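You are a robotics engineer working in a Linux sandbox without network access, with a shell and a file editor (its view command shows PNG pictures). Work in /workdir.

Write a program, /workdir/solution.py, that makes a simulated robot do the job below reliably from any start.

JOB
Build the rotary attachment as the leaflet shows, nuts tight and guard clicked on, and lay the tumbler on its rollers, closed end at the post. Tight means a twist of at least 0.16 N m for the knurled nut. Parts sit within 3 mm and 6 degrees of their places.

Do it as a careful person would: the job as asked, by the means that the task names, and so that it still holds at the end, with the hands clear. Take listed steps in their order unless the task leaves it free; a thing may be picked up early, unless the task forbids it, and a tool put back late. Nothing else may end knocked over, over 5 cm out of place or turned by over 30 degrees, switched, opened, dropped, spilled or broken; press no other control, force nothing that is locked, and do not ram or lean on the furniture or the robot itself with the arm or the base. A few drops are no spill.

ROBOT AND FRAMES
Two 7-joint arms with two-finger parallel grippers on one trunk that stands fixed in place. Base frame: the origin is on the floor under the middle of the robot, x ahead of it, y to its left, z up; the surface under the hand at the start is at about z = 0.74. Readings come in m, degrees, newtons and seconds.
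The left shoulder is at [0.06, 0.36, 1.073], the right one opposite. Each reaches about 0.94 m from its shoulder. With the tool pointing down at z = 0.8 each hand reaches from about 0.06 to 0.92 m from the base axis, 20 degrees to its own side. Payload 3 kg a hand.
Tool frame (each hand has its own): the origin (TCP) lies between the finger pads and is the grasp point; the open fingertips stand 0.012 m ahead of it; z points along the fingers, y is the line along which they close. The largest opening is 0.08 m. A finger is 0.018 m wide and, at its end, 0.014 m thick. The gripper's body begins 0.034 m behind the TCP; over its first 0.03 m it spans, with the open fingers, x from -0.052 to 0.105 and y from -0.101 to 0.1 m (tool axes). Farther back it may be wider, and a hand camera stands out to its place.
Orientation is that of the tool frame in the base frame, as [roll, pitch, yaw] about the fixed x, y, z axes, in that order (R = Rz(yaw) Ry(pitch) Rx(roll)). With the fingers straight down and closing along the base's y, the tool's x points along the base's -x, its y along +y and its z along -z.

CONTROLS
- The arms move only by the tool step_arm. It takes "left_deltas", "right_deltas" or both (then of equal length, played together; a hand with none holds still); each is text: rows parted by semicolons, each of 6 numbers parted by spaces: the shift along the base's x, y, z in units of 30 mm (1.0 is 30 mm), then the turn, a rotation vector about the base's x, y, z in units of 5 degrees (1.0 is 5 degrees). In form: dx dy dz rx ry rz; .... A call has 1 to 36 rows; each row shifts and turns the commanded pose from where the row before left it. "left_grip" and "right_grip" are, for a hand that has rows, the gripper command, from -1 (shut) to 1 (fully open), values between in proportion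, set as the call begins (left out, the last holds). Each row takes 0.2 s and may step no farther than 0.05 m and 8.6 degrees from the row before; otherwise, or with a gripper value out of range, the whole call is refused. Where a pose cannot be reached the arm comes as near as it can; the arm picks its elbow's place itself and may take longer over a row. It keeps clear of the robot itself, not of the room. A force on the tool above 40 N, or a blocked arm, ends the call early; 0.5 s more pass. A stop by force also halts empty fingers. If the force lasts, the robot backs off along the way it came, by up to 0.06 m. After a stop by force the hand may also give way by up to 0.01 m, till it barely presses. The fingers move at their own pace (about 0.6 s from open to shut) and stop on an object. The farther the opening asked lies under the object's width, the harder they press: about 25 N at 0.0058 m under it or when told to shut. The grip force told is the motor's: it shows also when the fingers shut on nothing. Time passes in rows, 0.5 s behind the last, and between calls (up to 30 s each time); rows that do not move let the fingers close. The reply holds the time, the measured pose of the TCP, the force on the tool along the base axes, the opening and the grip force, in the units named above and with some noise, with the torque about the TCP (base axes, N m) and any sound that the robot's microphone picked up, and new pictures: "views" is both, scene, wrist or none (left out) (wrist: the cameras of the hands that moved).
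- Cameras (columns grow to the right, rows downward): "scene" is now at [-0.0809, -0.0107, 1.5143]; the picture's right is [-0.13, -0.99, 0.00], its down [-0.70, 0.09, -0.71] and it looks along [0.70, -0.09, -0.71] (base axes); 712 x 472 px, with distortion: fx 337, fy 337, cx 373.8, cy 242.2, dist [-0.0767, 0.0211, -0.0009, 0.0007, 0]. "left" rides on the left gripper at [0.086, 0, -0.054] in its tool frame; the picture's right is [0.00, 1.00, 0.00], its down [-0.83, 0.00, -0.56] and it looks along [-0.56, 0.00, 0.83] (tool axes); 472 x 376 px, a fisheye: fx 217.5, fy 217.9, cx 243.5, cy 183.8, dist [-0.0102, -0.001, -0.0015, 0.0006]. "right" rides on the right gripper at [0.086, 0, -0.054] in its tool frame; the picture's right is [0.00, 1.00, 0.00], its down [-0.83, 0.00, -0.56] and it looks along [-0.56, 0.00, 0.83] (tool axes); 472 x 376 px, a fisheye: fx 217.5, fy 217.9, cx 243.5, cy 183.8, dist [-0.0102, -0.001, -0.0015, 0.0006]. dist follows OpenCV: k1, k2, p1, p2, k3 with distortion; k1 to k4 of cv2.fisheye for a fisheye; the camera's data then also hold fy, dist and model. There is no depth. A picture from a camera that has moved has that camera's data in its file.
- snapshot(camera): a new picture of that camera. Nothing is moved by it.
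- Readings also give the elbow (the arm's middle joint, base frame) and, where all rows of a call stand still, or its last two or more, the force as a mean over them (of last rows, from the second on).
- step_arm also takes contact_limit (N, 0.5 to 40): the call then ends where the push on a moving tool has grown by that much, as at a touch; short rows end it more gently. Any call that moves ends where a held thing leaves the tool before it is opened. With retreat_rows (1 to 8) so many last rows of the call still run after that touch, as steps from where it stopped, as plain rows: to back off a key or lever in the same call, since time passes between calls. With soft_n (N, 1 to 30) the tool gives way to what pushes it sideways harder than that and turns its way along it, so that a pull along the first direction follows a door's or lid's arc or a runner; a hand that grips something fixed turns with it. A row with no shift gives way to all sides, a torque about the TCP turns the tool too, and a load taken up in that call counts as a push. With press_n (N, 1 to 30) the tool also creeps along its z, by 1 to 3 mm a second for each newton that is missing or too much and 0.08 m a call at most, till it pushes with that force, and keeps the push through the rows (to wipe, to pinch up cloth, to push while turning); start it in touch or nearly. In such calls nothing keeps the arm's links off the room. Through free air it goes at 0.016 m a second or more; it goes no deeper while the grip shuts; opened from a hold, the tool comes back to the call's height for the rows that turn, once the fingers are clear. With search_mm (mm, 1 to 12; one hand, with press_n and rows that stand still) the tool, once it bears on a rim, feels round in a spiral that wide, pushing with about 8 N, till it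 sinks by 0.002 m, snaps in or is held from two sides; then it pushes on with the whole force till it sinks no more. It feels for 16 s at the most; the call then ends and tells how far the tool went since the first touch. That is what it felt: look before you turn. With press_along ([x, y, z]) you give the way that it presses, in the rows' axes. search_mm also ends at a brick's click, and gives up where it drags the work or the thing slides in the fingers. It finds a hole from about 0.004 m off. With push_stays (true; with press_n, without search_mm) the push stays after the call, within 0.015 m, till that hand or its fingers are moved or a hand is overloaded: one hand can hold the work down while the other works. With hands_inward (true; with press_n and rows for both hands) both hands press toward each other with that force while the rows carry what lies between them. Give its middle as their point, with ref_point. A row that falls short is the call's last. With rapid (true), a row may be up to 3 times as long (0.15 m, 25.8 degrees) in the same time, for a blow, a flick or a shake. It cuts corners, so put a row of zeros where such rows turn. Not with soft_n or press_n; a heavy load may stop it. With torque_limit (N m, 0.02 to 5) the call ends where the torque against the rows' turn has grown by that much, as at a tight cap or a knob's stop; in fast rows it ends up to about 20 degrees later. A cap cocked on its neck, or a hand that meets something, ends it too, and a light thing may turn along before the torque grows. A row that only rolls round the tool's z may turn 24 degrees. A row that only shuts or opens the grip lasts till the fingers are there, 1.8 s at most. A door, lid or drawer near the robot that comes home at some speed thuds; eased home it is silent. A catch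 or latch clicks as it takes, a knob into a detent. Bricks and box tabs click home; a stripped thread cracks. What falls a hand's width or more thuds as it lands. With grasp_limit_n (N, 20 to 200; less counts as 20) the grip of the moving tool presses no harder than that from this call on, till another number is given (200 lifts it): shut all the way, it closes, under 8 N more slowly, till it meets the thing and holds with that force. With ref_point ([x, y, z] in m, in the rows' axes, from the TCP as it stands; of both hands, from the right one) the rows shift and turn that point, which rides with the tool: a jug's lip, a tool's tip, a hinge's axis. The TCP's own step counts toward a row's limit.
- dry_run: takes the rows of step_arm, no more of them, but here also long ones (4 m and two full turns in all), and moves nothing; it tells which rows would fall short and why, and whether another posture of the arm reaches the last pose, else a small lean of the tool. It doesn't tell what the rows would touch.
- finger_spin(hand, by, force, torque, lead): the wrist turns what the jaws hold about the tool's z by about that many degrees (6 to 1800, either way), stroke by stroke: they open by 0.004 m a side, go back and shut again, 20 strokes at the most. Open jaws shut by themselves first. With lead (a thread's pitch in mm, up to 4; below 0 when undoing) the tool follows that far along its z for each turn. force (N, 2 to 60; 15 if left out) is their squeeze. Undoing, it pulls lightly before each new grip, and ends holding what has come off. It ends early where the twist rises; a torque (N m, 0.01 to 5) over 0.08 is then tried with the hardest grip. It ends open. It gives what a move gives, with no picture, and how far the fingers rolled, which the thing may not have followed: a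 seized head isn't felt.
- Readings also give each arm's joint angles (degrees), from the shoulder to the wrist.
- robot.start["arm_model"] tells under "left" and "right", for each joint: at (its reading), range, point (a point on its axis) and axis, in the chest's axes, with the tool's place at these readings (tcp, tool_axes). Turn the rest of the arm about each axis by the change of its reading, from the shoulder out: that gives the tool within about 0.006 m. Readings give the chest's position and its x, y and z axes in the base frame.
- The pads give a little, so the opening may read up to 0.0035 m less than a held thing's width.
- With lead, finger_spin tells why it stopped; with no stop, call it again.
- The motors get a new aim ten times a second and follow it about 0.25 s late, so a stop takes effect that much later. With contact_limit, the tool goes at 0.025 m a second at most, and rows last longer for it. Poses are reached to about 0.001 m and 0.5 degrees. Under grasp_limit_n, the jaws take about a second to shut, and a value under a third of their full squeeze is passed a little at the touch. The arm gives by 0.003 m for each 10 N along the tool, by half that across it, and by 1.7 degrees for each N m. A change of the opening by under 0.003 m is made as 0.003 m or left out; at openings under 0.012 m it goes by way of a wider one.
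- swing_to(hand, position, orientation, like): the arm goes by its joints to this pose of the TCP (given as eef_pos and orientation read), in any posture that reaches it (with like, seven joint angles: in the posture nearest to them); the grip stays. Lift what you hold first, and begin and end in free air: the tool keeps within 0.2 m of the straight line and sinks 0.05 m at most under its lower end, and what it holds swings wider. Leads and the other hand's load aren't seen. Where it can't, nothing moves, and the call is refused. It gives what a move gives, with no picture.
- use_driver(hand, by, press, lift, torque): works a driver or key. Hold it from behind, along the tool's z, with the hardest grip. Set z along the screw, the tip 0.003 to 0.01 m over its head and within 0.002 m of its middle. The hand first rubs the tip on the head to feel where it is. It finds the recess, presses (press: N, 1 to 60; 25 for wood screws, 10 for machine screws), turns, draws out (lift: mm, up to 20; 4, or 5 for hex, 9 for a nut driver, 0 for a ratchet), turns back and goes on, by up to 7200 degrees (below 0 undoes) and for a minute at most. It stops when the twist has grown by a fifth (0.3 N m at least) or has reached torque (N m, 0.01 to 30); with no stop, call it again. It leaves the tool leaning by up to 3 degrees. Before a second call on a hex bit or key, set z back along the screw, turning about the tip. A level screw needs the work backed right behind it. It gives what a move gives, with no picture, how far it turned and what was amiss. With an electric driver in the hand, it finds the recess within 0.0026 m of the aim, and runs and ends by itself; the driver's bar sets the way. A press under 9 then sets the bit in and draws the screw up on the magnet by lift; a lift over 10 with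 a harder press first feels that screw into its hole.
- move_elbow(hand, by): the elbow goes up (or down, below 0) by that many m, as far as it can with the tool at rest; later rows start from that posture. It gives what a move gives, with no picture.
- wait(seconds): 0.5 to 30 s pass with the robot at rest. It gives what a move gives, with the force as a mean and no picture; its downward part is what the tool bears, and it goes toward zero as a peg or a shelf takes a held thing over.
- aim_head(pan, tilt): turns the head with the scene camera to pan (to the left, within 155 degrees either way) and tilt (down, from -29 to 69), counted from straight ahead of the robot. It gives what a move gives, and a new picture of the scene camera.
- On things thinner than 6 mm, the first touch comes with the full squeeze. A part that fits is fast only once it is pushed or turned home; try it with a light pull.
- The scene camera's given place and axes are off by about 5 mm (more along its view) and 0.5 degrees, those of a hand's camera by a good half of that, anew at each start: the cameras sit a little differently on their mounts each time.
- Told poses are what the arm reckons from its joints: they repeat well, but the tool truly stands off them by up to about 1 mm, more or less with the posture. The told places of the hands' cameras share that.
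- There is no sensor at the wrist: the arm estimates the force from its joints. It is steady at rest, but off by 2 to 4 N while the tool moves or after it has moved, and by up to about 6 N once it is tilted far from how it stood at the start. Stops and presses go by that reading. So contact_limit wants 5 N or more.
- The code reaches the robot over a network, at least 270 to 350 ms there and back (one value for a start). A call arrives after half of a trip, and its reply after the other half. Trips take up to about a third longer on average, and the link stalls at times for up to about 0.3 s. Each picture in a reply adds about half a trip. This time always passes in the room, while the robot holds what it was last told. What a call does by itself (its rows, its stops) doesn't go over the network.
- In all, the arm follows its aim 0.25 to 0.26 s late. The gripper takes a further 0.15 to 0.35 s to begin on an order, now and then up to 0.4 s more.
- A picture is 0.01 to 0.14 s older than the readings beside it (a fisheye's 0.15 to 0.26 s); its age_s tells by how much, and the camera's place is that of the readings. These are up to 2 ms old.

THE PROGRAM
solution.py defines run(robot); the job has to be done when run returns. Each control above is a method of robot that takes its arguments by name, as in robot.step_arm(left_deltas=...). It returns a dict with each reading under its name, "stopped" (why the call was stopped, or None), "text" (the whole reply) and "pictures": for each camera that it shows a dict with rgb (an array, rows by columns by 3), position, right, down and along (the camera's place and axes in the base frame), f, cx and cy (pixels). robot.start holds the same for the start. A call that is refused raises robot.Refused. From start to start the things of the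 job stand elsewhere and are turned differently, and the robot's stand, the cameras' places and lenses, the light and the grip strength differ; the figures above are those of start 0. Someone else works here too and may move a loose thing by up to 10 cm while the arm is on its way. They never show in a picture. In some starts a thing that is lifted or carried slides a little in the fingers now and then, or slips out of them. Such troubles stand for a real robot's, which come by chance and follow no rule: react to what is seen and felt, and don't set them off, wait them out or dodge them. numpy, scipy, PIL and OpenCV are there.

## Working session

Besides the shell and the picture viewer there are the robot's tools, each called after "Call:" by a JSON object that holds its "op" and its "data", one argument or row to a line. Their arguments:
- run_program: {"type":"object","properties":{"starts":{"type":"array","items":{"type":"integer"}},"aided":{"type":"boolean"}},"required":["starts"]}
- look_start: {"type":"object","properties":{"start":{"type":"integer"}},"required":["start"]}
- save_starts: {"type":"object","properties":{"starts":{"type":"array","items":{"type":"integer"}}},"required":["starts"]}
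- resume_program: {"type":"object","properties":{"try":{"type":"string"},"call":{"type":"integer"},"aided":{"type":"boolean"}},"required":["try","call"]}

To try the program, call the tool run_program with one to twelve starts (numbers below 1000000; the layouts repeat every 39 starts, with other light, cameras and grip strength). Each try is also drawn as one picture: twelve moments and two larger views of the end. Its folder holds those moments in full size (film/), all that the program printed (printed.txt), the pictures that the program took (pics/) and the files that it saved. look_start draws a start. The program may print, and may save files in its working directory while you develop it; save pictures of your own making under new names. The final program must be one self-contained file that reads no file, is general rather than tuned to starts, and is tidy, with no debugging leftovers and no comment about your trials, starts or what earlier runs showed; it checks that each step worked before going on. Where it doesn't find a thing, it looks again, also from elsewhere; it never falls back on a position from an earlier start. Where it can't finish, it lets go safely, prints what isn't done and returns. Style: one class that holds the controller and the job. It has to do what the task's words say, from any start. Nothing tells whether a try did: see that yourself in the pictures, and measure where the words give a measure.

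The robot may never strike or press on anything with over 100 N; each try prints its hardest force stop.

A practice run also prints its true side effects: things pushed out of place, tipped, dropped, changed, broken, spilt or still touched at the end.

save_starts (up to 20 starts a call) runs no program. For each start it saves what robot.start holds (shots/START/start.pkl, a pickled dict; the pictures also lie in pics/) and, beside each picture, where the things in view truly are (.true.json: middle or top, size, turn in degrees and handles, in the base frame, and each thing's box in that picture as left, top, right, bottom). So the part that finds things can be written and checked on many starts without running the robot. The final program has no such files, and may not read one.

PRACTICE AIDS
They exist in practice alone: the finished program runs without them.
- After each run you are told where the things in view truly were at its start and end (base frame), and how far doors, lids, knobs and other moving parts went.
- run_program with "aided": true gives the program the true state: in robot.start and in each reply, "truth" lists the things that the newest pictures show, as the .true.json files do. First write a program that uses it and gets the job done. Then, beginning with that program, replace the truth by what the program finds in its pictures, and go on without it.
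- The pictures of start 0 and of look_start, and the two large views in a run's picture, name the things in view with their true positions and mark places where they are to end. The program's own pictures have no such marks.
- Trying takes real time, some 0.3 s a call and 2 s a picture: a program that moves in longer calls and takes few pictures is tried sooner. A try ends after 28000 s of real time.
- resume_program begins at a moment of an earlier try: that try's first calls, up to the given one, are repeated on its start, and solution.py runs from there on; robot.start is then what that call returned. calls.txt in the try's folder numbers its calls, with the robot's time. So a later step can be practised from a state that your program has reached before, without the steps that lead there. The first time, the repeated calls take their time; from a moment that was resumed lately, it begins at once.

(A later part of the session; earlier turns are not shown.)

Call:
{"op": "run_program", "data": {
  "starts": [232,233,234,235,236,237,238,239,240,241,242,243]
}}

```text
start 232: the program ran to its end; ended at 1400 s after 514 calls; force stops 0; side effects: none; picture: runs/032_start232/film.png
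truly, at the start (base frame, m): rotary base middle [0.848, 0.064, 0.776], turned -94.0 degrees; bearing block middle [0.783, 0.377, 0.757], turned 75.0 degrees; bearing block middle [0.928, 0.313, 0.757], turned 75.0 degrees; bearing block middle [0.679, 0.281, 0.757], turned -63.0 degrees; bearing block middle [0.724, 0.379, 0.757], turned 58.0 degrees; stepper motor middle [0.756, 0.276, 0.763], turned 89.0 degrees; drive roller middle [0.782, -0.201, 0.763], turned -90.0 degrees; drive roller middle [0.782, -0.259, 0.763], turned -90.0 degrees; keeper bar middle [0.695, 0.2, 0.758], turned -90.0 degrees; keeper bar middle [0.694, 0.135, 0.758], turned -89.0 degrees; stop post middle [0.695, -0.01, 0.793], turned 0.0 degrees; steel tumbler middle [0.791, -0.129, 0.796], turned 10.0 degrees; knurled nut middle [0.634, 0.079, 0.747], turned 56.0 degrees; knurled nut middle [0.692, 0.073, 0.752], turned -1.0 degrees; gear guard middle [0.713, -0.092, 0.767], turned 163.0 degrees; swab tube middle [0.685, -0.42, 0.786], turned -90.0 degrees
truly, at the end (base frame, m): rotary base middle [0.841, 0.065, 0.776], turned -93.0 degrees; bearing block middle [0.812, -0.051, 0.771], turned 87.0 degrees; bearing block middle [0.821, 0.12, 0.771], turned 87.0 degrees; bearing block middle [0.859, -0.053, 0.771], turned 87.0 degrees; stepper motor middle [0.847, 0.169, 0.777], turned -93.0 degrees; drive roller middle [0.816, 0.043, 0.784], turned 177.0 degrees; drive roller middle [0.865, 0.04, 0.784], turned 177.0 degrees; keeper bar middle [0.836, -0.052, 0.794], turned -93.0 degrees; keeper bar middle [0.845, 0.119, 0.794], turned -93.0 degrees; stop post middle [0.837, -0.025, 0.802], turned 23.0 degrees; steel tumbler middle [0.841, 0.038, 0.816], turned 177.0 degrees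; knurled nut middle [0.835, -0.053, 0.806], turned 1.0 degrees; knurled nut middle [0.844, 0.119, 0.806], turned 4.0 degrees; gear guard middle [0.845, 0.145, 0.781], turned -92.0 degrees; lens brush middle [0.605, -0.5, 0.791], turned -90.0 degrees; dropper bottle middle [0.605, -0.42, 0.784], turned -90.0 degrees
  70.0 s  the bearing block is held up 6 mm above its place
  81.4 s  bearing block: done
 103.3 s  bearing block: done
 199.9 s  bearing block: done
 263.7 s  bearing block: done
 286.6 s  the motor slipped out of the fingers
 410.2 s  motor: done
 497.3 s  roller: done
 579.4 s  roller: done
 598.6 s  keeper bar: done
 630.1 s  keeper bar: done
 655.8 s  the knurled nut is held up 10 mm above its place
 936.9 s  knurled nut: done
1279.2 s  knurled nut: done
1326.1 s  gear guard: done
1356.7 s  stop post: done
1392.0 s  tumbler: done
1399.6 s  The attachment is built and the tumbler lies on its rollers.

start 233: the program ran to its end; ended at 928 s after 339 calls; force stops 0; side effects: none; picture: runs/032_start233/film.png
truly, at the start (base frame, m): rotary base middle [0.743, 0.07, 0.776], turned -88.0 degrees; bearing block middle [0.557, 0.297, 0.757], turned 38.0 degrees; bearing block middle [0.555, 0.397, 0.757], turned 180.0 degrees; bearing block middle [0.754, 0.329, 0.757], turned -32.0 degrees; bearing block middle [0.686, 0.257, 0.757], turned -6.0 degrees; stepper motor middle [0.911, 0.353, 0.763], turned 137.0 degrees; drive roller middle [0.682, -0.201, 0.763], turned -90.0 degrees; drive roller middle [0.682, -0.259, 0.763], turned -90.0 degrees; keeper bar middle [0.595, 0.2, 0.758], turned -90.0 degrees; keeper bar middle [0.597, 0.153, 0.758], turned -89.0 degrees; stop post middle [0.595, -0.01, 0.793], turned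 0.0 degrees; steel tumbler middle [0.632, -0.132, 0.796], turned 27.0 degrees; knurled nut middle [0.598, 0.113, 0.752], turned -149.0 degrees; knurled nut middle [0.649, 0.071, 0.748], turned 88.0 degrees; gear guard middle [0.527, -0.037, 0.767], turned -176.0 degrees; gripper finger middle [0.595, 0.46, 0.764], turned 8.0 degrees
truly, at the end (base frame, m): rotary base middle [0.741, 0.07, 0.776], turned -88.0 degrees; bearing block middle [0.77, -0.047, 0.771], turned 92.0 degrees; bearing block middle [0.723, -0.049, 0.771], turned 92.0 degrees; bearing block middle [0.716, 0.122, 0.771], turned -88.0 degrees; stepper motor middle [0.737, 0.174, 0.777], turned -88.0 degrees; drive roller middle [0.766, 0.047, 0.784], turned -178.0 degrees; drive roller middle [0.718, 0.046, 0.784], turned -178.0 degrees; keeper bar middle [0.746, -0.048, 0.794], turned -88.0 degrees; keeper bar middle [0.739, 0.124, 0.794], turned 92.0 degrees; stop post middle [0.745, -0.02, 0.802], turned 17.0 degrees; steel tumbler middle [0.742, 0.044, 0.816], turned -178.0 degrees; knurled nut middle [0.739, 0.124, 0.806], turned -54.0 degrees; knurled nut middle [0.746, -0.048, 0.806], turned 104.0 degrees; gear guard middle [0.738, 0.149, 0.781], turned -88.0 degrees; lens brush middle [0.505, -0.5, 0.791], turned -90.0 degrees; dropper bottle middle [0.505, -0.42, 0.784], turned -90.0 degrees
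  74.7 s  bearing block: done
  99.3 s  bearing block: done
 126.7 s  bearing block: done
 149.3 s  the bearing block is held up 40 mm above its place
 161.9 s  bearing block: done
 227.8 s  motor: done
 301.1 s  roller: done
 346.3 s  roller: done
 373.5 s  keeper bar: done
 405.8 s  keeper bar: done
 574.8 s  knurled nut: done
 621.4 s  the knurled nut is held up 8 mm above its place
 629.3 s  the knurled nut is held up 8 mm above its place
 785.9 s  knurled nut: done
 838.1 s  gear guard: done
 881.3 s  stop post: done
 920.4 s  tumbler: done
 928.2 s  The attachment is built and the tumbler lies on its rollers.

start 234: the program ran to its end; ended at 995 s after 365 calls; force stops 0; side effects: none; picture: runs/032_start234/film.png
truly, at the start (base frame, m): rotary base middle [0.756, -0.031, 0.776], turned -86.0 degrees; bearing block middle [0.753, 0.145, 0.757], turned 77.0 degrees; bearing block middle [0.656, 0.171, 0.757], turned 151.0 degrees; bearing block middle [0.66, 0.276, 0.757], turned -53.0 degrees; bearing block middle [0.843, 0.292, 0.757], turned -27.0 degrees; stepper motor middle [0.76, 0.247, 0.763], turned -71.0 degrees; drive roller middle [0.682, -0.301, 0.763], turned -90.0 degrees; drive roller middle [0.682, -0.359, 0.763], turned -90.0 degrees; keeper bar middle [0.595, 0.1, 0.758], turned -90.0 degrees; keeper bar middle [0.592, 0.036, 0.758], turned -92.0 degrees; stop post middle [0.595, -0.11, 0.793], turned 0.0 degrees; steel tumbler middle [0.739, -0.234, 0.796], turned -13.0 degrees; knurled nut middle [0.554, -0.023, 0.752], turned -52.0 degrees; knurled nut middle [0.532, -0.092, 0.751], turned -94.0 degrees; gear guard middle [0.633, -0.196, 0.767], turned 31.0 degrees; swab tube middle [0.585, -0.52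, 0.786], turned -90.0 degrees
truly, at the end (base frame, m): rotary base middle [0.754, -0.031, 0.776], turned -86.0 degrees; bearing block middle [0.727, 0.021, 0.771], turned -86.0 degrees; bearing block middle [0.786, -0.147, 0.771], turned -86.0 degrees; bearing block middle [0.738, -0.15, 0.771], turned -86.0 degrees; stepper motor middle [0.747, 0.073, 0.777], turned -87.0 degrees; drive roller middle [0.779, -0.052, 0.784], turned -176.0 degrees; drive roller middle [0.732, -0.056, 0.784], turned -176.0 degrees; keeper bar middle [0.762, -0.149, 0.794], turned -86.0 degrees; keeper bar middle [0.751, 0.022, 0.794], turned -86.0 degrees; stop post middle [0.76, -0.123, 0.802], turned -9.0 degrees; steel tumbler middle [0.756, -0.059, 0.817], turned 4.0 degrees; knurled nut middle [0.75, 0.023, 0.806], turned -25.0 degrees; knurled nut middle [0.762, -0.149, 0.806], turned 1.0 degrees; gear guard middle [0.749, 0.048, 0.781], turned -86.0 degrees; dropper bottle middle [0.505, -0.52, 0.784], turned -90.0 degrees; lens brush middle [0.505, -0.6, 0.791], turned -90.0 degrees
  69.7 s  bearing block: done
  99.6 s  bearing block: done
 162.3 s  bearing block: done
 254.6 s  bearing block: done
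 311.8 s  motor: done
 341.4 s  the roller is held up 3 mm above its place
 378.5 s  roller: done
 412.7 s  roller: done
 432.4 s  keeper bar: done
 449.8 s  the keeper bar is held up 11 mm above its place
 461.7 s  keeper bar: done
 628.0 s  knurled nut: done
 845.0 s  knurled nut: done
 898.2 s  gear guard: done
 939.4 s  stop post: done
 979.7 s  tumbler: done
 994.5 s  The attachment is built and the tumbler lies on its rollers.

start 235: the program ran to its end; ended at 1057 s after 385 calls; force stops 0; side effects: none; picture: runs/032_start235/film.png
truly, at the start (base frame, m): rotary base middle [0.798, 0.16, 0.776], turned -88.0 degrees; bearing block middle [0.854, 0.353, 0.757], turned 159.0 degrees; bearing block middle [0.629, 0.372, 0.757], turned -12.0 degrees; bearing block middle [0.727, 0.374, 0.757], turned 123.0 degrees; bearing block middle [0.59, 0.522, 0.757], turned -1.0 degrees; stepper motor middle [0.7, 0.469, 0.763], turned -167.0 degrees; drive roller middle [0.732, -0.101, 0.763], turned -90.0 degrees; drive roller middle [0.732, -0.159, 0.763], turned -90.0 degrees; keeper bar middle [0.648, 0.29, 0.758], turned -102.0 degrees; keeper bar middle [0.645, 0.25, 0.758], turned -90.0 degrees; stop post middle [0.645, 0.09, 0.793], turned 0.0 degrees; steel tumbler middle [0.816, -0.035, 0.796], turned -9.0 degrees; knurled nut middle [0.611, 0.151, 0.752], turned -24.0 degrees; knurled nut middle [0.699, 0.138, 0.748], turned 69.0 degrees; gear guard middle [0.628, 0.008, 0.767], turned 6.0 degrees; swab tube middle [0.635, -0.32, 0.786], turned -90.0 degrees
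truly, at the end (base frame, m): rotary base middle [0.791, 0.159, 0.776], turned -91.0 degrees; bearing block middle [0.765, 0.041, 0.771], turned -91.0 degrees; bearing block middle [0.767, 0.214, 0.771], turned 89.0 degrees; bearing block middle [0.815, 0.214, 0.771], turned 89.0 degrees; bearing block middle [0.813, 0.041, 0.771], turned -91.0 degrees; stepper motor middle [0.792, 0.263, 0.777], turned -91.0 degrees; drive roller middle [0.814, 0.134, 0.784], turned 179.0 degrees; drive roller middle [0.766, 0.135, 0.784], turned 179.0 degrees; keeper bar middle [0.789, 0.041, 0.794], turned -91.0 degrees; keeper bar middle [0.792, 0.214, 0.794], turned -91.0 degrees; stop post middle [0.79, 0.069, 0.802], turned -1.0 degrees; steel tumbler middle [0.79, 0.133, 0.817], turned -1.0 degrees; knurled nut middle [0.791, 0.213, 0.806], turned 71.0 degrees; knurled nut middle [0.789, 0.041, 0.806], turned -28.0 degrees; gear guard middle [0.791, 0.239, 0.781], turned 89.0 degrees; lens brush middle [0.555, -0.4, 0.791], turned -90.0 degrees
  82.1 s  bearing block: done
 109.3 s  bearing block: done
 168.7 s  bearing block: done
 238.0 s  bearing block: done
 269.5 s  motor: done
 331.2 s  roller: done
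 393.8 s  roller: done
 414.1 s  keeper bar: done
 456.9 s  keeper bar: done
 635.6 s  knurled nut: done
 679.1 s  the knurled nut is held up 9 mm above its place
 928.2 s  knurled nut: done
 980.2 s  gear guard: done
1018.4 s  stop post: done
1051.3 s  tumbler: done
1056.4 s  The attachment is built and the tumbler lies on its rollers.

start 236: the program ran to its end; ended at 1498 s after 459 calls; force stops 0; side effects: none; picture: runs/032_start236/film.png
truly, at the start (base frame, m): rotary base middle [0.801, 0.054, 0.776], turned -96.0 degrees; bearing block middle [0.629, 0.205, 0.757], turned 73.0 degrees; bearing block middle [0.741, 0.31, 0.757], turned -54.0 degrees; bearing block middle [0.833, 0.244, 0.757], turned 123.0 degrees; bearing block middle [0.813, 0.303, 0.757], turned 144.0 degrees; stepper motor middle [0.638, 0.293, 0.763], turned 157.0 degrees; drive roller middle [0.732, -0.251, 0.763], turned -90.0 degrees; drive roller middle [0.732, -0.309, 0.763], turned -90.0 degrees; keeper bar middle [0.645, 0.147, 0.758], turned -87.0 degrees; keeper bar middle [0.645, 0.1, 0.758], turned -90.0 degrees; stop post middle [0.645, -0.06, 0.793], turned 0.0 degrees; steel tumbler middle [0.671, -0.171, 0.796], turned 29.0 degrees; knurled nut middle [0.66, 0.051, 0.752], turned -2.0 degrees; knurled nut middle [0.594, -0.045, 0.75], turned -79.0 degrees; gear guard middle [0.592, -0.192, 0.767], turned -173.0 degrees; gripper finger middle [0.645, 0.41, 0.764], turned 8.0 degrees
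truly, at the end (base frame, m): rotary base middle [0.8, 0.055, 0.776], turned -96.0 degrees; bearing block middle [0.781, 0.11, 0.771], turned 84.0 degrees; bearing block middle [0.811, -0.065, 0.771], turned 85.0 degrees; bearing block middle [0.764, -0.061, 0.771], turned -96.0 degrees; stepper motor middle [0.81, 0.158, 0.777], turned -96.0 degrees; drive roller middle [0.774, 0.033, 0.784], turned 174.0 degrees; drive roller middle [0.821, 0.028, 0.784], turned 174.0 degrees; keeper bar middle [0.788, -0.063, 0.794], turned -95.0 degrees; keeper bar middle [0.805, 0.109, 0.794], turned -96.0 degrees; stop post middle [0.791, -0.035, 0.802], turned -36.0 degrees; steel tumbler middle [0.797, 0.028, 0.816], turned 174.0 degrees; knurled nut middle [0.805, 0.108, 0.806], turned -58.0 degrees; knurled nut middle [0.788, -0.063, 0.806], turned 115.0 degrees; gear guard middle [0.807, 0.134, 0.781], turned 84.0 degrees; dropper bottle middle [0.555, -0.47, 0.784], turned -90.0 degrees; lens brush middle [0.555, -0.55, 0.791], turned -90.0 degrees
  61.6 s  the bearing block slipped out of the fingers
 154.3 s  the fingers met something on the way down to the bearing block
 399.9 s  the fingers met something on the way down to the bearing block
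 452.3 s  the bearing block slipped out of the fingers
 555.0 s  bearing block: done
 581.4 s  bearing block: done
 634.7 s  bearing block: done
 711.0 s  bearing block: done
 742.9 s  the motor is held up 12 mm above its place
 754.0 s  motor: done
 808.7 s  roller: done
 846.5 s  roller: done
 875.6 s  keeper bar: done
 900.2 s  the keeper bar is held up 10 mm above its place
 911.0 s  keeper bar: done
1082.5 s  knurled nut: done
1162.5 s  the knurled nut is held up 10 mm above its place
1323.5 s  knurled nut: done
1384.7 s  gear guard: done
1421.0 s  stop post: done
1451.1 s  the base is not where it was; looking for it
1493.0 s  tumbler: done
1498.0 s  The attachment is built and the tumbler lies on its rollers.

start 237: the program ran to its end; ended at 1033 s after 364 calls; force stops 0; side effects: none; picture: runs/032_start237/film.png
truly, at the start (base frame, m): rotary base middle [0.8, 0.017, 0.776], turned -88.0 degrees; bearing block middle [0.821, 0.33, 0.757], turned -164.0 degrees; bearing block middle [0.753, 0.299, 0.757], turned 96.0 degrees; bearing block middle [0.593, 0.266, 0.757], turned 75.0 degrees; bearing block middle [0.611, 0.324, 0.757], turned 82.0 degrees; stepper motor middle [0.926, 0.281, 0.763], turned 107.0 degrees; drive roller middle [0.732, -0.251, 0.763], turned -90.0 degrees; drive roller middle [0.732, -0.309, 0.763], turned -90.0 degrees; keeper bar middle [0.647, 0.159, 0.758], turned -90.0 degrees; keeper bar middle [0.647, 0.071, 0.75], turned -93.0 degrees; stop post middle [0.645, -0.06, 0.793], turned 0.0 degrees; steel tumbler middle [0.844, -0.185, 0.796], turned 6.0 degrees; knurled nut middle [0.643, 0.114, 0.752], turned 163.0 degrees; knurled nut middle [0.688, -0.036, 0.752], turned 13.0 degrees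; gear guard middle [0.66, -0.162, 0.767], turned -96.0 degrees; gripper finger middle [0.645, 0.41, 0.764], turned 8.0 degrees
truly, at the end (base frame, m): rotary base middle [0.797, 0.017, 0.776], turned -88.0 degrees; bearing block middle [0.771, 0.07, 0.771], turned 91.0 degrees; bearing block middle [0.776, -0.102, 0.771], turned 92.0 degrees; bearing block middle [0.824, -0.101, 0.771], turned 92.0 degrees; stepper motor middle [0.794, 0.121, 0.777], turned -88.0 degrees; drive roller middle [0.822, -0.007, 0.784], turned -178.0 degrees; drive roller middle [0.773, -0.008, 0.784], turned -178.0 degrees; keeper bar middle [0.796, 0.071, 0.794], turned -88.0 degrees; keeper bar middle [0.8, -0.101, 0.794], turned -88.0 degrees; stop post middle [0.8, -0.074, 0.802], turned -29.0 degrees; steel tumbler middle [0.797, -0.011, 0.816], turned -178.0 degrees; knurled nut middle [0.8, -0.101, 0.806], turned 153.0 degrees; knurled nut middle [0.795, 0.071, 0.806], turned 166.0 degrees; gear guard middle [0.795, 0.096, 0.781], turned 92.0 degrees; dropper bottle middle [0.555, -0.47, 0.784], turned -90.0 degrees; lens brush middle [0.555, -0.55, 0.791], turned -90.0 degrees
  73.5 s  bearing block: done
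 100.1 s  bearing block: done
 170.4 s  the bearing block is held up 27 mm above its place
 182.2 s  bearing block: done
 254.4 s  bearing block: done
 322.4 s  motor: done
 373.9 s  roller: done
 426.9 s  roller: done
 455.6 s  keeper bar: done
 486.6 s  keeper bar: done
 516.3 s  the knurled nut is held up 8 mm above its place
 677.4 s  knurled nut: done
 859.4 s  knurled nut: done
 924.7 s  gear guard: done
 962.0 s  stop post: done
1019.2 s  tumbler: done
1033.2 s  The attachment is built and the tumbler lies on its rollers.

start 238: the program ran to its end; ended at 940 s after 348 calls; force stops 0; side effects: none; picture: runs/032_start238/film.png
truly, at the start (base frame, m): rotary base middle [0.788, 0.111, 0.776], turned -97.0 degrees; bearing block middle [0.605, 0.348, 0.757], turned 14.0 degrees; bearing block middle [0.654, 0.298, 0.757], turned -163.0 degrees; bearing block middle [0.581, 0.076, 0.757], turned 68.0 degrees; bearing block middle [0.596, 0.263, 0.757], turned 126.0 degrees; stepper motor middle [0.903, 0.406, 0.763], turned -15.0 degrees; drive roller middle [0.732, -0.201, 0.763], turned -90.0 degrees; drive roller middle [0.732, -0.259, 0.763], turned -90.0 degrees; keeper bar middle [0.644, 0.198, 0.758], turned -76.0 degrees; keeper bar middle [0.645, 0.15, 0.758], turned -90.0 degrees; stop post middle [0.645, -0.01, 0.793], turned 0.0 degrees; steel tumbler middle [0.731, -0.088, 0.796], turned 1.0 degrees; knurled nut middle [0.672, 0.094, 0.752], turned 160.0 degrees; knurled nut middle [0.629, 0.041, 0.752], turned -1.0 degrees; gear guard middle [0.659, -0.108, 0.767], turned -166.0 degrees; gripper finger middle [0.645, 0.46, 0.764], turned 8.0 degrees
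truly, at the end (base frame, m): rotary base middle [0.785, 0.111, 0.776], turned -98.0 degrees; bearing block middle [0.746, -0.003, 0.771], turned 83.0 degrees; bearing block middle [0.815, 0.162, 0.771], turned -97.0 degrees; bearing block middle [0.793, -0.009, 0.771], turned 83.0 degrees; bearing block middle [0.768, 0.168, 0.771], turned 83.0 degrees; stepper motor middle [0.798, 0.214, 0.777], turned -97.0 degrees; drive roller middle [0.758, 0.091, 0.784], turned 173.0 degrees; drive roller middle [0.806, 0.084, 0.784], turned 172.0 degrees; keeper bar middle [0.77, -0.006, 0.794], turned 83.0 degrees; keeper bar middle [0.793, 0.165, 0.794], turned -97.0 degrees; stop post middle [0.773, 0.022, 0.802], turned 7.0 degrees; steel tumbler middle [0.782, 0.087, 0.816], turned -8.0 degrees; knurled nut middle [0.792, 0.165, 0.806], turned 83.0 degrees; knurled nut middle [0.769, -0.006, 0.806], turned -108.0 degrees; gear guard middle [0.795, 0.19, 0.781], turned -98.0 degrees; lens brush middle [0.555, -0.5, 0.791], turned -90.0 degrees
  72.7 s  bearing block: done
  95.1 s  bearing block: done
 143.7 s  bearing block: done
 180.2 s  bearing block: done
 248.8 s  motor: done
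 295.6 s  roller: done
 341.8 s  roller: done
 357.6 s  the keeper bar is held up 10 mm above its place
 368.6 s  keeper bar: done
 397.4 s  keeper bar: done
 564.4 s  knurled nut: done
 819.4 s  knurled nut: done
 871.6 s  gear guard: done
 902.8 s  stop post: done
 935.4 s  tumbler: done
 940.0 s  The attachment is built and the tumbler lies on its rollers.

start 239: the program ran to its end; ended at 863 s after 328 calls; force stops 0; side effects: none; picture: runs/032_start239/film.png
truly, at the start (base frame, m): rotary base middle [0.746, 0.151, 0.776], turned -91.0 degrees; bearing block middle [0.666, 0.353, 0.757], turned 98.0 degrees; bearing block middle [0.593, 0.402, 0.757], turned -50.0 degrees; bearing block middle [0.659, 0.439, 0.757], turned 174.0 degrees; bearing block middle [0.575, 0.334, 0.757], turned -56.0 degrees; stepper motor middle [0.771, 0.393, 0.763], turned 7.0 degrees; drive roller middle [0.682, -0.151, 0.763], turned -90.0 degrees; drive roller middle [0.682, -0.209, 0.763], turned -90.0 degrees; keeper bar middle [0.592, 0.236, 0.758], turned -89.0 degrees; keeper bar middle [0.595, 0.2, 0.758], turned -90.0 degrees; stop post middle [0.595, 0.04, 0.793], turned 0.0 degrees; steel tumbler middle [0.777, -0.054, 0.796], turned 174.0 degrees; knurled nut middle [0.589, 0.12, 0.752], turned 95.0 degrees; knurled nut middle [0.531, 0.103, 0.747], turned 36.0 degrees; gear guard middle [0.657, -0.056, 0.767], turned -61.0 degrees; gripper finger middle [0.595, 0.51, 0.764], turned 8.0 degrees
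truly, at the end (base frame, m): rotary base middle [0.743, 0.152, 0.776], turned -91.0 degrees; bearing block middle [0.765, 0.033, 0.771], turned -90.0 degrees; bearing block middle [0.718, 0.034, 0.771], turned -91.0 degrees; bearing block middle [0.719, 0.206, 0.771], turned -91.0 degrees; stepper motor middle [0.744, 0.256, 0.777], turned -91.0 degrees; drive roller middle [0.766, 0.128, 0.784], turned 179.0 degrees; drive roller middle [0.719, 0.128, 0.784], turned 180.0 degrees; keeper bar middle [0.741, 0.033, 0.794], turned -90.0 degrees; keeper bar middle [0.744, 0.206, 0.794], turned -91.0 degrees; stop post middle [0.742, 0.06, 0.802], turned -51.0 degrees; steel tumbler middle [0.742, 0.123, 0.817], turned 0.0 degrees; knurled nut middle [0.744, 0.206, 0.806], turned 63.0 degrees; knurled nut middle [0.742, 0.034, 0.806], turned -12.0 degrees; gear guard middle [0.744, 0.231, 0.781], turned 90.0 degrees; lens brush middle [0.505, -0.45, 0.791], turned -90.0 degrees; dropper bottle middle [0.505, -0.37, 0.784], turned -90.0 degrees
  66.3 s  the bearing block is held up 15 mm above its place
  77.6 s  bearing block: done
  99.3 s  bearing block: done
 144.9 s  the bearing block is held up 11 mm above its place
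 156.0 s  bearing block: done
 190.6 s  bearing block: done
 231.3 s  motor: done
 262.2 s  roller: done
 307.0 s  roller: done
 326.5 s  keeper bar: done
 346.8 s  keeper bar: done
 510.0 s  knurled nut: done
 529.0 s  the knurled nut is held up 9 mm above its place
 674.0 s  knurled nut: done
 706.8 s  the gear guard is held up 3 mm above its place
 732.1 s  gear guard: done
 742.8 s  the stop post slipped out of the fingers
 820.5 s  stop post: done
 855.6 s  tumbler: done
 863.0 s  The attachment is built and the tumbler lies on its rollers.

start 240: the program ran to its end; ended at 1050 s after 405 calls; force stops 0; side effects: none; picture: runs/032_start240/film.png
truly, at the start (base frame, m): rotary base middle [0.801, 0.154, 0.776], turned -85.0 degrees; bearing block middle [0.691, 0.451, 0.757], turned 58.0 degrees; bearing block middle [0.669, 0.307, 0.757], turned 118.0 degrees; bearing block middle [0.798, 0.39, 0.757], turned -40.0 degrees; bearing block middle [0.738, 0.411, 0.757], turned -179.0 degrees; stepper motor middle [0.946, 0.365, 0.763], turned -72.0 degrees; drive roller middle [0.732, -0.151, 0.763], turned -90.0 degrees; drive roller middle [0.732, -0.209, 0.763], turned -90.0 degrees; keeper bar middle [0.645, 0.25, 0.758], turned -90.0 degrees; keeper bar middle [0.646, 0.202, 0.758], turned -88.0 degrees; stop post middle [0.645, 0.04, 0.793], turned 0.0 degrees; steel tumbler middle [0.762, -0.068, 0.796], turned -36.0 degrees; knurled nut middle [0.696, 0.074, 0.75], turned 123.0 degrees; knurled nut middle [0.631, 0.095, 0.752], turned -6.0 degrees; gear guard middle [0.635, -0.061, 0.767], turned 143.0 degrees; gripper finger middle [0.645, 0.51, 0.764], turned 8.0 degrees
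truly, at the end (base frame, m): rotary base middle [0.799, 0.154, 0.776], turned -85.0 degrees; bearing block middle [0.785, 0.034, 0.771], turned -85.0 degrees; bearing block middle [0.771, 0.206, 0.771], turned -85.0 degrees; bearing block middle [0.832, 0.038, 0.771], turned 94.0 degrees; stepper motor middle [0.791, 0.257, 0.777], turned -86.0 degrees; drive roller middle [0.824, 0.133, 0.784], turned -176.0 degrees; drive roller middle [0.777, 0.127, 0.784], turned -175.0 degrees; keeper bar middle [0.809, 0.036, 0.794], turned -85.0 degrees; keeper bar middle [0.795, 0.208, 0.794], turned -85.0 degrees; stop post middle [0.806, 0.064, 0.802], turned 35.0 degrees; steel tumbler middle [0.801, 0.128, 0.817], turned 4.0 degrees; knurled nut middle [0.808, 0.036, 0.806], turned 118.0 degrees; knurled nut middle [0.795, 0.208, 0.806], turned 154.0 degrees; gear guard middle [0.793, 0.233, 0.781], turned -86.0 degrees; lens brush middle [0.555, -0.45, 0.791], turned -90.0 degrees; dropper bottle middle [0.555, -0.37, 0.784], turned -90.0 degrees
  75.7 s  bearing block: done
  97.0 s  bearing block: done
 125.2 s  bearing block: done
 204.5 s  bearing block: done
 227.4 s  the motor is not where it was; looking for it
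 286.0 s  motor: done
 348.8 s  roller: done
 408.9 s  roller: done
 424.2 s  the keeper bar is held up 12 mm above its place
 435.8 s  keeper bar: done
 456.4 s  keeper bar: done
 639.0 s  knurled nut: done
 926.2 s  knurled nut: done
 969.9 s  gear guard: done
 999.8 s  stop post: done
1044.3 s  tumbler: done
1049.3 s  The attachment is built and the tumbler lies on its rollers.

start 241: the program ran to its end; ended at 1325 s after 463 calls; force stops 0; side effects: none; picture: runs/032_start241/film.png
truly, at the start (base frame, m): rotary base middle [0.802, 0.107, 0.776], turned -85.0 degrees; bearing block middle [0.695, 0.391, 0.757], turned -74.0 degrees; bearing block middle [0.911, 0.406, 0.757], turned 50.0 degrees; bearing block middle [0.652, 0.317, 0.757], turned -35.0 degrees; bearing block middle [0.744, 0.337, 0.757], turned 67.0 degrees; stepper motor middle [0.793, 0.409, 0.763], turned -71.0 degrees; drive roller middle [0.732, -0.151, 0.763], turned -90.0 degrees; drive roller middle [0.732, -0.209, 0.763], turned -90.0 degrees; keeper bar middle [0.642, 0.244, 0.758], turned -92.0 degrees; keeper bar middle [0.645, 0.2, 0.758], turned -90.0 degrees; stop post middle [0.645, 0.04, 0.793], turned 0.0 degrees; steel tumbler middle [0.761, -0.087, 0.796], turned 4.0 degrees; knurled nut middle [0.699, 0.1, 0.749], turned 13.0 degrees; knurled nut middle [0.579, 0.103, 0.747], turned 61.0 degrees; gear guard middle [0.636, -0.061, 0.767], turned 174.0 degrees; gripper finger middle [0.645, 0.51, 0.764], turned 8.0 degrees
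truly, at the end (base frame, m): rotary base middle [0.798, 0.104, 0.776], turned -86.0 degrees; bearing block middle [0.829, -0.012, 0.771], turned -86.0 degrees; bearing block middle [0.782, -0.015, 0.771], turned 94.0 degrees; bearing block middle [0.771, 0.157, 0.771], turned -87.0 degrees; stepper motor middle [0.792, 0.208, 0.777], turned -87.0 degrees; drive roller middle [0.824, 0.082, 0.784], turned -176.0 degrees; drive roller middle [0.776, 0.078, 0.784], turned -176.0 degrees; keeper bar middle [0.806, -0.013, 0.794], turned -86.0 degrees; keeper bar middle [0.796, 0.158, 0.794], turned -87.0 degrees; stop post middle [0.804, 0.014, 0.802], turned 33.0 degrees; steel tumbler middle [0.8, 0.077, 0.816], turned -176.0 degrees; knurled nut middle [0.806, -0.013, 0.806], turned -1.0 degrees; knurled nut middle [0.795, 0.158, 0.806], turned 0.0 degrees; gear guard middle [0.793, 0.184, 0.781], turned 94.0 degrees; lens brush middle [0.555, -0.45, 0.791], turned -90.0 degrees; dropper bottle middle [0.555, -0.37, 0.784], turned -90.0 degrees
  76.0 s  bearing block: done
 104.7 s  bearing block: done
 178.5 s  bearing block: done
 209.0 s  the bearing block slipped out of the fingers
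 284.4 s  the bearing block slipped out of the fingers
 380.9 s  the bearing block is held up 39 mm above its place
 393.9 s  bearing block: done
 443.3 s  motor: done
 480.9 s  the roller is held up 3 mm above its place
 528.4 s  roller: done
 577.0 s  roller: done
 596.4 s  keeper bar: done
 618.3 s  keeper bar: done
 777.5 s  knurled nut: done
 827.1 s  the knurled nut slipped out of the fingers
 907.5 s  the knurled nut is held up 9 mm above its place
1190.6 s  knurled nut: done
1236.9 s  gear guard: done
1263.4 s  the stop post is held up 3 mm above its place
1283.9 s  stop post: done
1318.6 s  tumbler: done
1324.6 s  The attachment is built and the tumbler lies on its rollers.

start 242: the program ran to its end; ended at 947 s after 350 calls; force stops 0; side effects: none; picture: runs/032_start242/film.png
truly, at the start (base frame, m): rotary base middle [0.775, 0.163, 0.776], turned -90.0 degrees; bearing block middle [0.707, 0.499, 0.757], turned 101.0 degrees; bearing block middle [0.912, 0.369, 0.757], turned -146.0 degrees; bearing block middle [0.828, 0.386, 0.757], turned -5.0 degrees; bearing block middle [0.76, 0.398, 0.757], turned -151.0 degrees; stepper motor middle [0.675, 0.411, 0.763], turned -113.0 degrees; drive roller middle [0.732, -0.101, 0.763], turned -90.0 degrees; drive roller middle [0.732, -0.159, 0.763], turned -90.0 degrees; keeper bar middle [0.644, 0.303, 0.758], turned -97.0 degrees; keeper bar middle [0.645, 0.25, 0.758], turned -90.0 degrees; stop post middle [0.645, 0.09, 0.793], turned 0.0 degrees; steel tumbler middle [0.814, -0.032, 0.796], turned -2.0 degrees; knurled nut middle [0.594, 0.16, 0.75], turned 142.0 degrees; knurled nut middle [0.581, 0.094, 0.747], turned -161.0 degrees; gear guard middle [0.647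, -0.032, 0.767], turned 94.0 degrees; gripper finger middle [0.645, 0.56, 0.764], turned 8.0 degrees
truly, at the end (base frame, m): rotary base middle [0.774, 0.163, 0.776], turned -90.0 degrees; bearing block middle [0.798, 0.045, 0.771], turned 92.0 degrees; bearing block middle [0.75, 0.045, 0.771], turned -90.0 degrees; bearing block middle [0.749, 0.217, 0.771], turned -90.0 degrees; stepper motor middle [0.774, 0.267, 0.777], turned -90.0 degrees; drive roller middle [0.798, 0.141, 0.784], turned -180.0 degrees; drive roller middle [0.749, 0.14, 0.784], turned 180.0 degrees; keeper bar middle [0.774, 0.045, 0.794], turned 90.0 degrees; keeper bar middle [0.774, 0.217, 0.794], turned -90.0 degrees; stop post middle [0.773, 0.073, 0.802], turned -15.0 degrees; steel tumbler middle [0.773, 0.136, 0.816], turned 0.0 degrees; knurled nut middle [0.773, 0.045, 0.806], turned 72.0 degrees; knurled nut middle [0.774, 0.217, 0.806], turned 98.0 degrees; gear guard middle [0.774, 0.243, 0.781], turned 90.0 degrees; lens brush middle [0.555, -0.4, 0.791], turned -90.0 degrees; dropper bottle middle [0.555, -0.32, 0.784], turned -90.0 degrees
  78.6 s  bearing block: done
 101.5 s  bearing block: done
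 166.5 s  bearing block: done
 261.3 s  bearing block: done
 334.7 s  motor: done
 368.5 s  roller: done
 430.4 s  roller: done
 449.3 s  keeper bar: done
 475.7 s  keeper bar: done
 500.3 s  the knurled nut is held up 8 mm above its place
 655.5 s  knurled nut: done
 840.1 s  knurled nut: done
 879.9 s  gear guard: done
 909.0 s  stop post: done
 940.7 s  tumbler: done
 946.6 s  The attachment is built and the tumbler lies on its rollers.

start 243: the program ran to its end; ended at 996 s after 359 calls; force stops 0; side effects: none; picture: runs/032_start243/film.png
truly, at the start (base frame, m): rotary base middle [0.738, 0.019, 0.776], turned -94.0 degrees; bearing block middle [0.798, 0.262, 0.757], turned 128.0 degrees; bearing block middle [0.624, 0.234, 0.757], turned -134.0 degrees; bearing block middle [0.718, 0.283, 0.757], turned -120.0 degrees; bearing block middle [0.622, 0.327, 0.757], turned -129.0 degrees; stepper motor middle [0.706, 0.221, 0.763], turned 93.0 degrees; drive roller middle [0.682, -0.251, 0.763], turned -90.0 degrees; drive roller middle [0.682, -0.309, 0.763], turned -90.0 degrees; keeper bar middle [0.595, 0.15, 0.758], turned -90.0 degrees; keeper bar middle [0.595, 0.089, 0.758], turned -95.0 degrees; stop post middle [0.595, -0.06, 0.793], turned 0.0 degrees; steel tumbler middle [0.741, -0.181, 0.796], turned -2.0 degrees; knurled nut middle [0.594, 0.016, 0.752], turned 159.0 degrees; knurled nut middle [0.593, -0.122, 0.747], turned 5.0 degrees; gear guard middle [0.614, -0.172, 0.767], turned -95.0 degrees; gripper finger middle [0.595, 0.41, 0.764], turned 8.0 degrees
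truly, at the end (base frame, m): rotary base middle [0.737, 0.019, 0.776], turned -94.0 degrees; bearing block middle [0.717, 0.075, 0.771], turned -94.0 degrees; bearing block middle [0.753, -0.101, 0.771], turned 86.0 degrees; bearing block middle [0.705, -0.097, 0.771], turned 87.0 degrees; stepper motor middle [0.744, 0.122, 0.777], turned -94.0 degrees; drive roller middle [0.76, -0.006, 0.784], turned 176.0 degrees; drive roller middle [0.711, -0.003, 0.784], turned 176.0 degrees; keeper bar middle [0.729, -0.099, 0.794], turned -93.0 degrees; keeper bar middle [0.74, 0.073, 0.794], turned 86.0 degrees; stop post middle [0.731, -0.071, 0.802], turned 41.0 degrees; steel tumbler middle [0.735, -0.008, 0.816], turned 176.0 degrees; knurled nut middle [0.741, 0.073, 0.806], turned 153.0 degrees; knurled nut middle [0.729, -0.099, 0.806], turned -1.0 degrees; gear guard middle [0.743, 0.098, 0.781], turned -94.0 degrees; dropper bottle middle [0.505, -0.47, 0.784], turned -90.0 degrees; lens brush middle [0.505, -0.55, 0.791], turned -90.0 degrees
  72.1 s  bearing block: done
  94.7 s  bearing block: done
 146.6 s  bearing block: done
 203.7 s  bearing block: done
 236.8 s  motor: done
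 300.5 s  roller: done
 325.6 s  the roller is held up 3 mm above its place
 362.2 s  roller: done
 391.8 s  the keeper bar is held up 11 mm above its place
 403.2 s  keeper bar: done
 436.1 s  keeper bar: done
 603.0 s  knurled nut: done
 624.8 s  the gear guard slipped out of the fingers
 701.8 s  the knurled nut is held up 9 mm above its place
 871.1 s  knurled nut: done
 929.4 s  gear guard: done
 960.8 s  stop post: done
 990.5 s  tumbler: done
 995.4 s  The attachment is built and the tumbler lies on its rollers.
```

```bash
cd /workdir; ls runs/032_start232; ls runs/032_start232/pics | tail -4; grep -c "" runs/032_start232/calls.txt; grep -n "torque_limit" runs/032_start233/calls.txt | cut -c1-420; tail -3 runs/032_start233/calls.txt | cut -c1-400; cat dev/pp.py
```

```text
calls.txt
film
film.png
pics
printed.txt
solution.py
560_left.json
560_left.png
566_left.json
566_left.png
514
337 925.5 s step_arm
338 927.1 s move_elbow
339 928.2 s step_arm
import cv2,numpy as np,json,sys,glob,os
# pp.py RUN a z scale cols [crop l,t,r,b] : montage of the pictures numbered a..z of a run without log
r,a,z,s,cols=sys.argv[1],int(sys.argv[2]),int(sys.argv[3]),float(sys.argv[4]),int(sys.argv[5])
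crop=eval(sys.argv[6]) if len(sys.argv)>6 else None
ims=[]
for f in sorted(glob.glob(f'/workdir/runs/{r}/pics/*.png')):
    n=os.path.basename(f)[:-4]
    if a<=int(n[:3])<=z and 'scene' not in n:
        im=cv2.imread(f)[::-1,::-1].copy()
        if crop: im=im[crop[1]:crop[3],crop[0]:crop[2]]
        im=cv2.resize(im,None,fx=s,fy=s,interpolation=cv2.INTER_CUBIC); cv2.putText(im,n,(5,20),0,.6,(0,255,255),1); ims.append(im)
        j=json.load(open(f[:-3]+'json')); print(n,j['position'],j['along'])
ims+=[ims[0]*0]*(-len(ims)%cols)
cv2.imwrite('/workdir/dev/m.png',np.vstack([np.hstack(ims[i:i+cols]) for i in range(0,len(ims),cols)]))
```

```bash
cd /workdir/dev; cat > end032.txt <<'E'
232 B 841 65 -93 | k 812 -51 771 87; k 821 120 771 87; k 859 -53 771 87; m 847 169 777 -93; r 816 43 784 177; r 865 40 784 177; b 836 -52 794 -93; b 845 119 794 -93; p 837 -25 802 0; t 841 38 816 177; n 835 -53 806 0; n 844 119 806 0; g 845 145 781 -92
233 B 741 70 -88 | k 770 -47 771 92; k 723 -49 771 92; k 716 122 771 -88; m 737 174 777 -88; r 766 47 784 -178; r 718 46 784 -178; b 746 -48 794 -88; b 739 124 794 92; p 745 -20 802 0; t 742 44 816 -178; n 739 124 806 0; n 746 -48 806 0; g 738 149 781 -88
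234 B 754 -31 -86 | k 727 21 771 -86; k 786 -147 771 -86; k 738 -150 771 -86; m 747 73 777 -87; r 779 -52 784 -176; r 732 -56 784 -176; b 762 -149 794 -86; b 751 22 794 -86; p 760 -123 802 0; t 756 -59 817 4; n 750 23 806 0; n 762 -149 806 0; g 749 48 781 -86
235 B 791 159 -91 | k 765 41 771 -91; k 767 214 771 89; k 815 214 771 89; k 813 41 771 -91; m 792 263 777 -91; r 814 134 784 179; r 766 135 784 179; b 789 41 794 -91; b 792 214 794 -91; p 790 69 802 0; t 790 133 817 -1; n 791 213 806 0; n 789 41 806 0; g 791 239 781 89
236 B 800 55 -96 | k 781 110 771 84; k 811 -65 771 85; k 764 -61 771 -96; m 810 158 777 -96; r 774 33 784 174; r 821 28 784 174; b 788 -63 794 -95; b 805 109 794 -96; p 791 -35 802 0; t 797 28 816 174; n 805 108 806 0; n 788 -63 806 0; g 807 134 781 84
237 B 797 17 -88 | k 771 70 771 91; k 776 -102 771 92; k 824 -101 771 92; m 794 121 777 -88; r 822 -7 784 -178; r 773 -8 784 -178; b 796 71 794 -88; b 800 -101 794 -88; p 800 -74 802 0; t 797 -11 816 -178; n 800 -101 806 0; n 795 71 806 0; g 795 96 781 92
238 B 785 111 -97.5 | k 746 -3 771 83; k 815 162 771 -97; k 793 -9 771 83; k 768 168 771 83; m 798 214 777 -97; r 758 91 784 173; r 806 84 784 172; b 770 -6 794 83; b 793 165 794 -97; p 773 22 802 0; t 782 87 816 -8; n 792 165 806 0; n 769 -6 806 0; g 795 190 781 -98
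239 B 743 152 -91 | k 765 33 771 -90; k 718 34 771 -91; k 719 206 771 -91; m 744 256 777 -91; r 766 128 784 179; r 719 128 784 180; b 741 33 794 -90; b 744 206 794 -91; p 742 60 802 0; t 742 123 817 0; n 744 206 806 0; n 742 34 806 0; g 744 231 781 90
240 B 799 154 -85 | k 785 34 771 -85; k 771 206 771 -85; k 832 38 771 94; m 791 257 777 -86; r 824 133 784 -176; r 777 127 784 -175; b 809 36 794 -85; b 795 208 794 -85; p 806 64 802 0; t 801 128 817 4; n 808 36 806 0; n 795 208 806 0; g 793 233 781 -86
241 B 798 104 -86 | k 829 -12 771 -86; k 782 -15 771 94; k 771 157 771 -87; m 792 208 777 -87; r 824 82 784 -176; r 776 78 784 -176; b 806 -13 794 -86; b 796 158 794 -87; p 804 14 802 0; t 800 77 816 -176; n 806 -13 806 0; n 795 158 806 0; g 793 184 781 94
242 B 774 163 -90 | k 798 45 771 92; k 750 45 771 -90; k 749 217 771 -90; m 774 267 777 -90; r 798 141 784 -180; r 749 140 784 180; b 774 45 794 90; b 774 217 794 -90; p 773 73 802 0; t 773 136 816 0; n 773 45 806 0; n 774 217 806 0; g 774 243 781 90
243 B 737 19 -94 | k 717 75 771 -94; k 753 -101 771 86; k 705 -97 771 87; m 744 122 777 -94; r 760 -6 784 176; r 711 -3 784 176; b 729 -99 794 -93; b 740 73 794 86; p 731 -71 802 0; t 735 -8 816 176; n 741 73 806 0; n 729 -99 806 0; g 743 98 781 -94
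E
cat > endtxt.py <<'E'
import sys,numpy as np
ROWS=(-54.5,118.5)
N=dict(k=[(u,v,771) for u in ROWS for v in(24,-24)],m=[(-104.5,0,777)],r=[(23.5,v,784) for v in(24,-24)],b=[(u,0,794) for u in ROWS],n=[(u,0,806) for u in ROWS],g=[(-80,0,781)],p=[(90.5,0,802)],t=[(27.5,0,816.4)])
for l in open(sys.argv[1]):
    h,rest=l.split('|'); s,_,x,y,a=h.split(); a=float(a); c,sn=np.cos(np.radians(a)),np.sin(np.radians(a)); out=[]
    for e in rest.split(';'):
        k,*v=e.split(); v=np.array(v,float); d=v[:2]-[float(x),float(y)]; p=np.array([d@[c,sn],d@[-sn,c],v[2]])
        out.append((min(np.linalg.norm(p-q) for q in N[k]),k,0 if k in'pn' else abs((v[3]-a+45)%90-45)))
    print(s,'worst %.1f mm (%s)'%max(out)[:2],'worst turn %.1f'%max(o[2] for o in out),'rollers',[round(o[0],1) for o in out if o[1]=='r'])
E
python endtxt.py end032.txt
python - <<'E'
import cv2,numpy as np,glob,os,json
ims=[]
for s in range(232,244):
    fs=sorted(glob.glob(f'/workdir/runs/032_start{s}/pics/*.png')); f=fs[-1]
    im=cv2.imread(f)[::-1,::-1].copy(); im=cv2.resize(im,None,fx=.8,fy=.8,interpolation=cv2.INTER_AREA); cv2.putText(im,f'{s} {os.path.basename(f)[:-4]}',(5,20),0,.6,(0,255,255),1); ims.append(im)
cv2.imwrite('m.png',np.vstack([np.hstack(ims[i:i+4]) for i in range(0,12,4)]))
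E
```

```text
232 worst 1.8 mm (b) worst turn 1.0 rollers [np.float64(0.3), np.float64(1.3)]
233 worst 1.9 mm (k) worst turn 0.0 rollers [np.float64(0.4), np.float64(0.4)]
234 worst 1.7 mm (p) worst turn 1.0 rollers [np.float64(1.0), np.float64(0.3)]
235 worst 1.7 mm (t) worst turn 0.0 rollers [np.float64(1.2), np.float64(1.1)]
236 worst 1.9 mm (k) worst turn 1.0 rollers [np.float64(1.2), np.float64(1.2)]
237 worst 1.4 mm (r) worst turn 1.0 rollers [np.float64(1.4), np.float64(1.1)]
238 worst 3.3 mm (t) worst turn 0.5 rollers [np.float64(0.2), np.float64(0.6)]
239 worst 1.7 mm (t) worst turn 1.0 rollers [np.float64(0.6), np.float64(1.0)]
240 worst 1.6 mm (t) worst turn 1.0 rollers [np.float64(1.0), np.float64(1.5)]
241 worst 1.8 mm (b) worst turn 1.0 rollers [np.float64(0.5), np.float64(0.9)]
242 worst 1.5 mm (r) worst turn 2.0 rollers [np.float64(1.5), np.float64(1.1)]
243 worst 1.3 mm (m) worst turn 1.0 rollers [np.float64(0.7), np.float64(0.5)]
```

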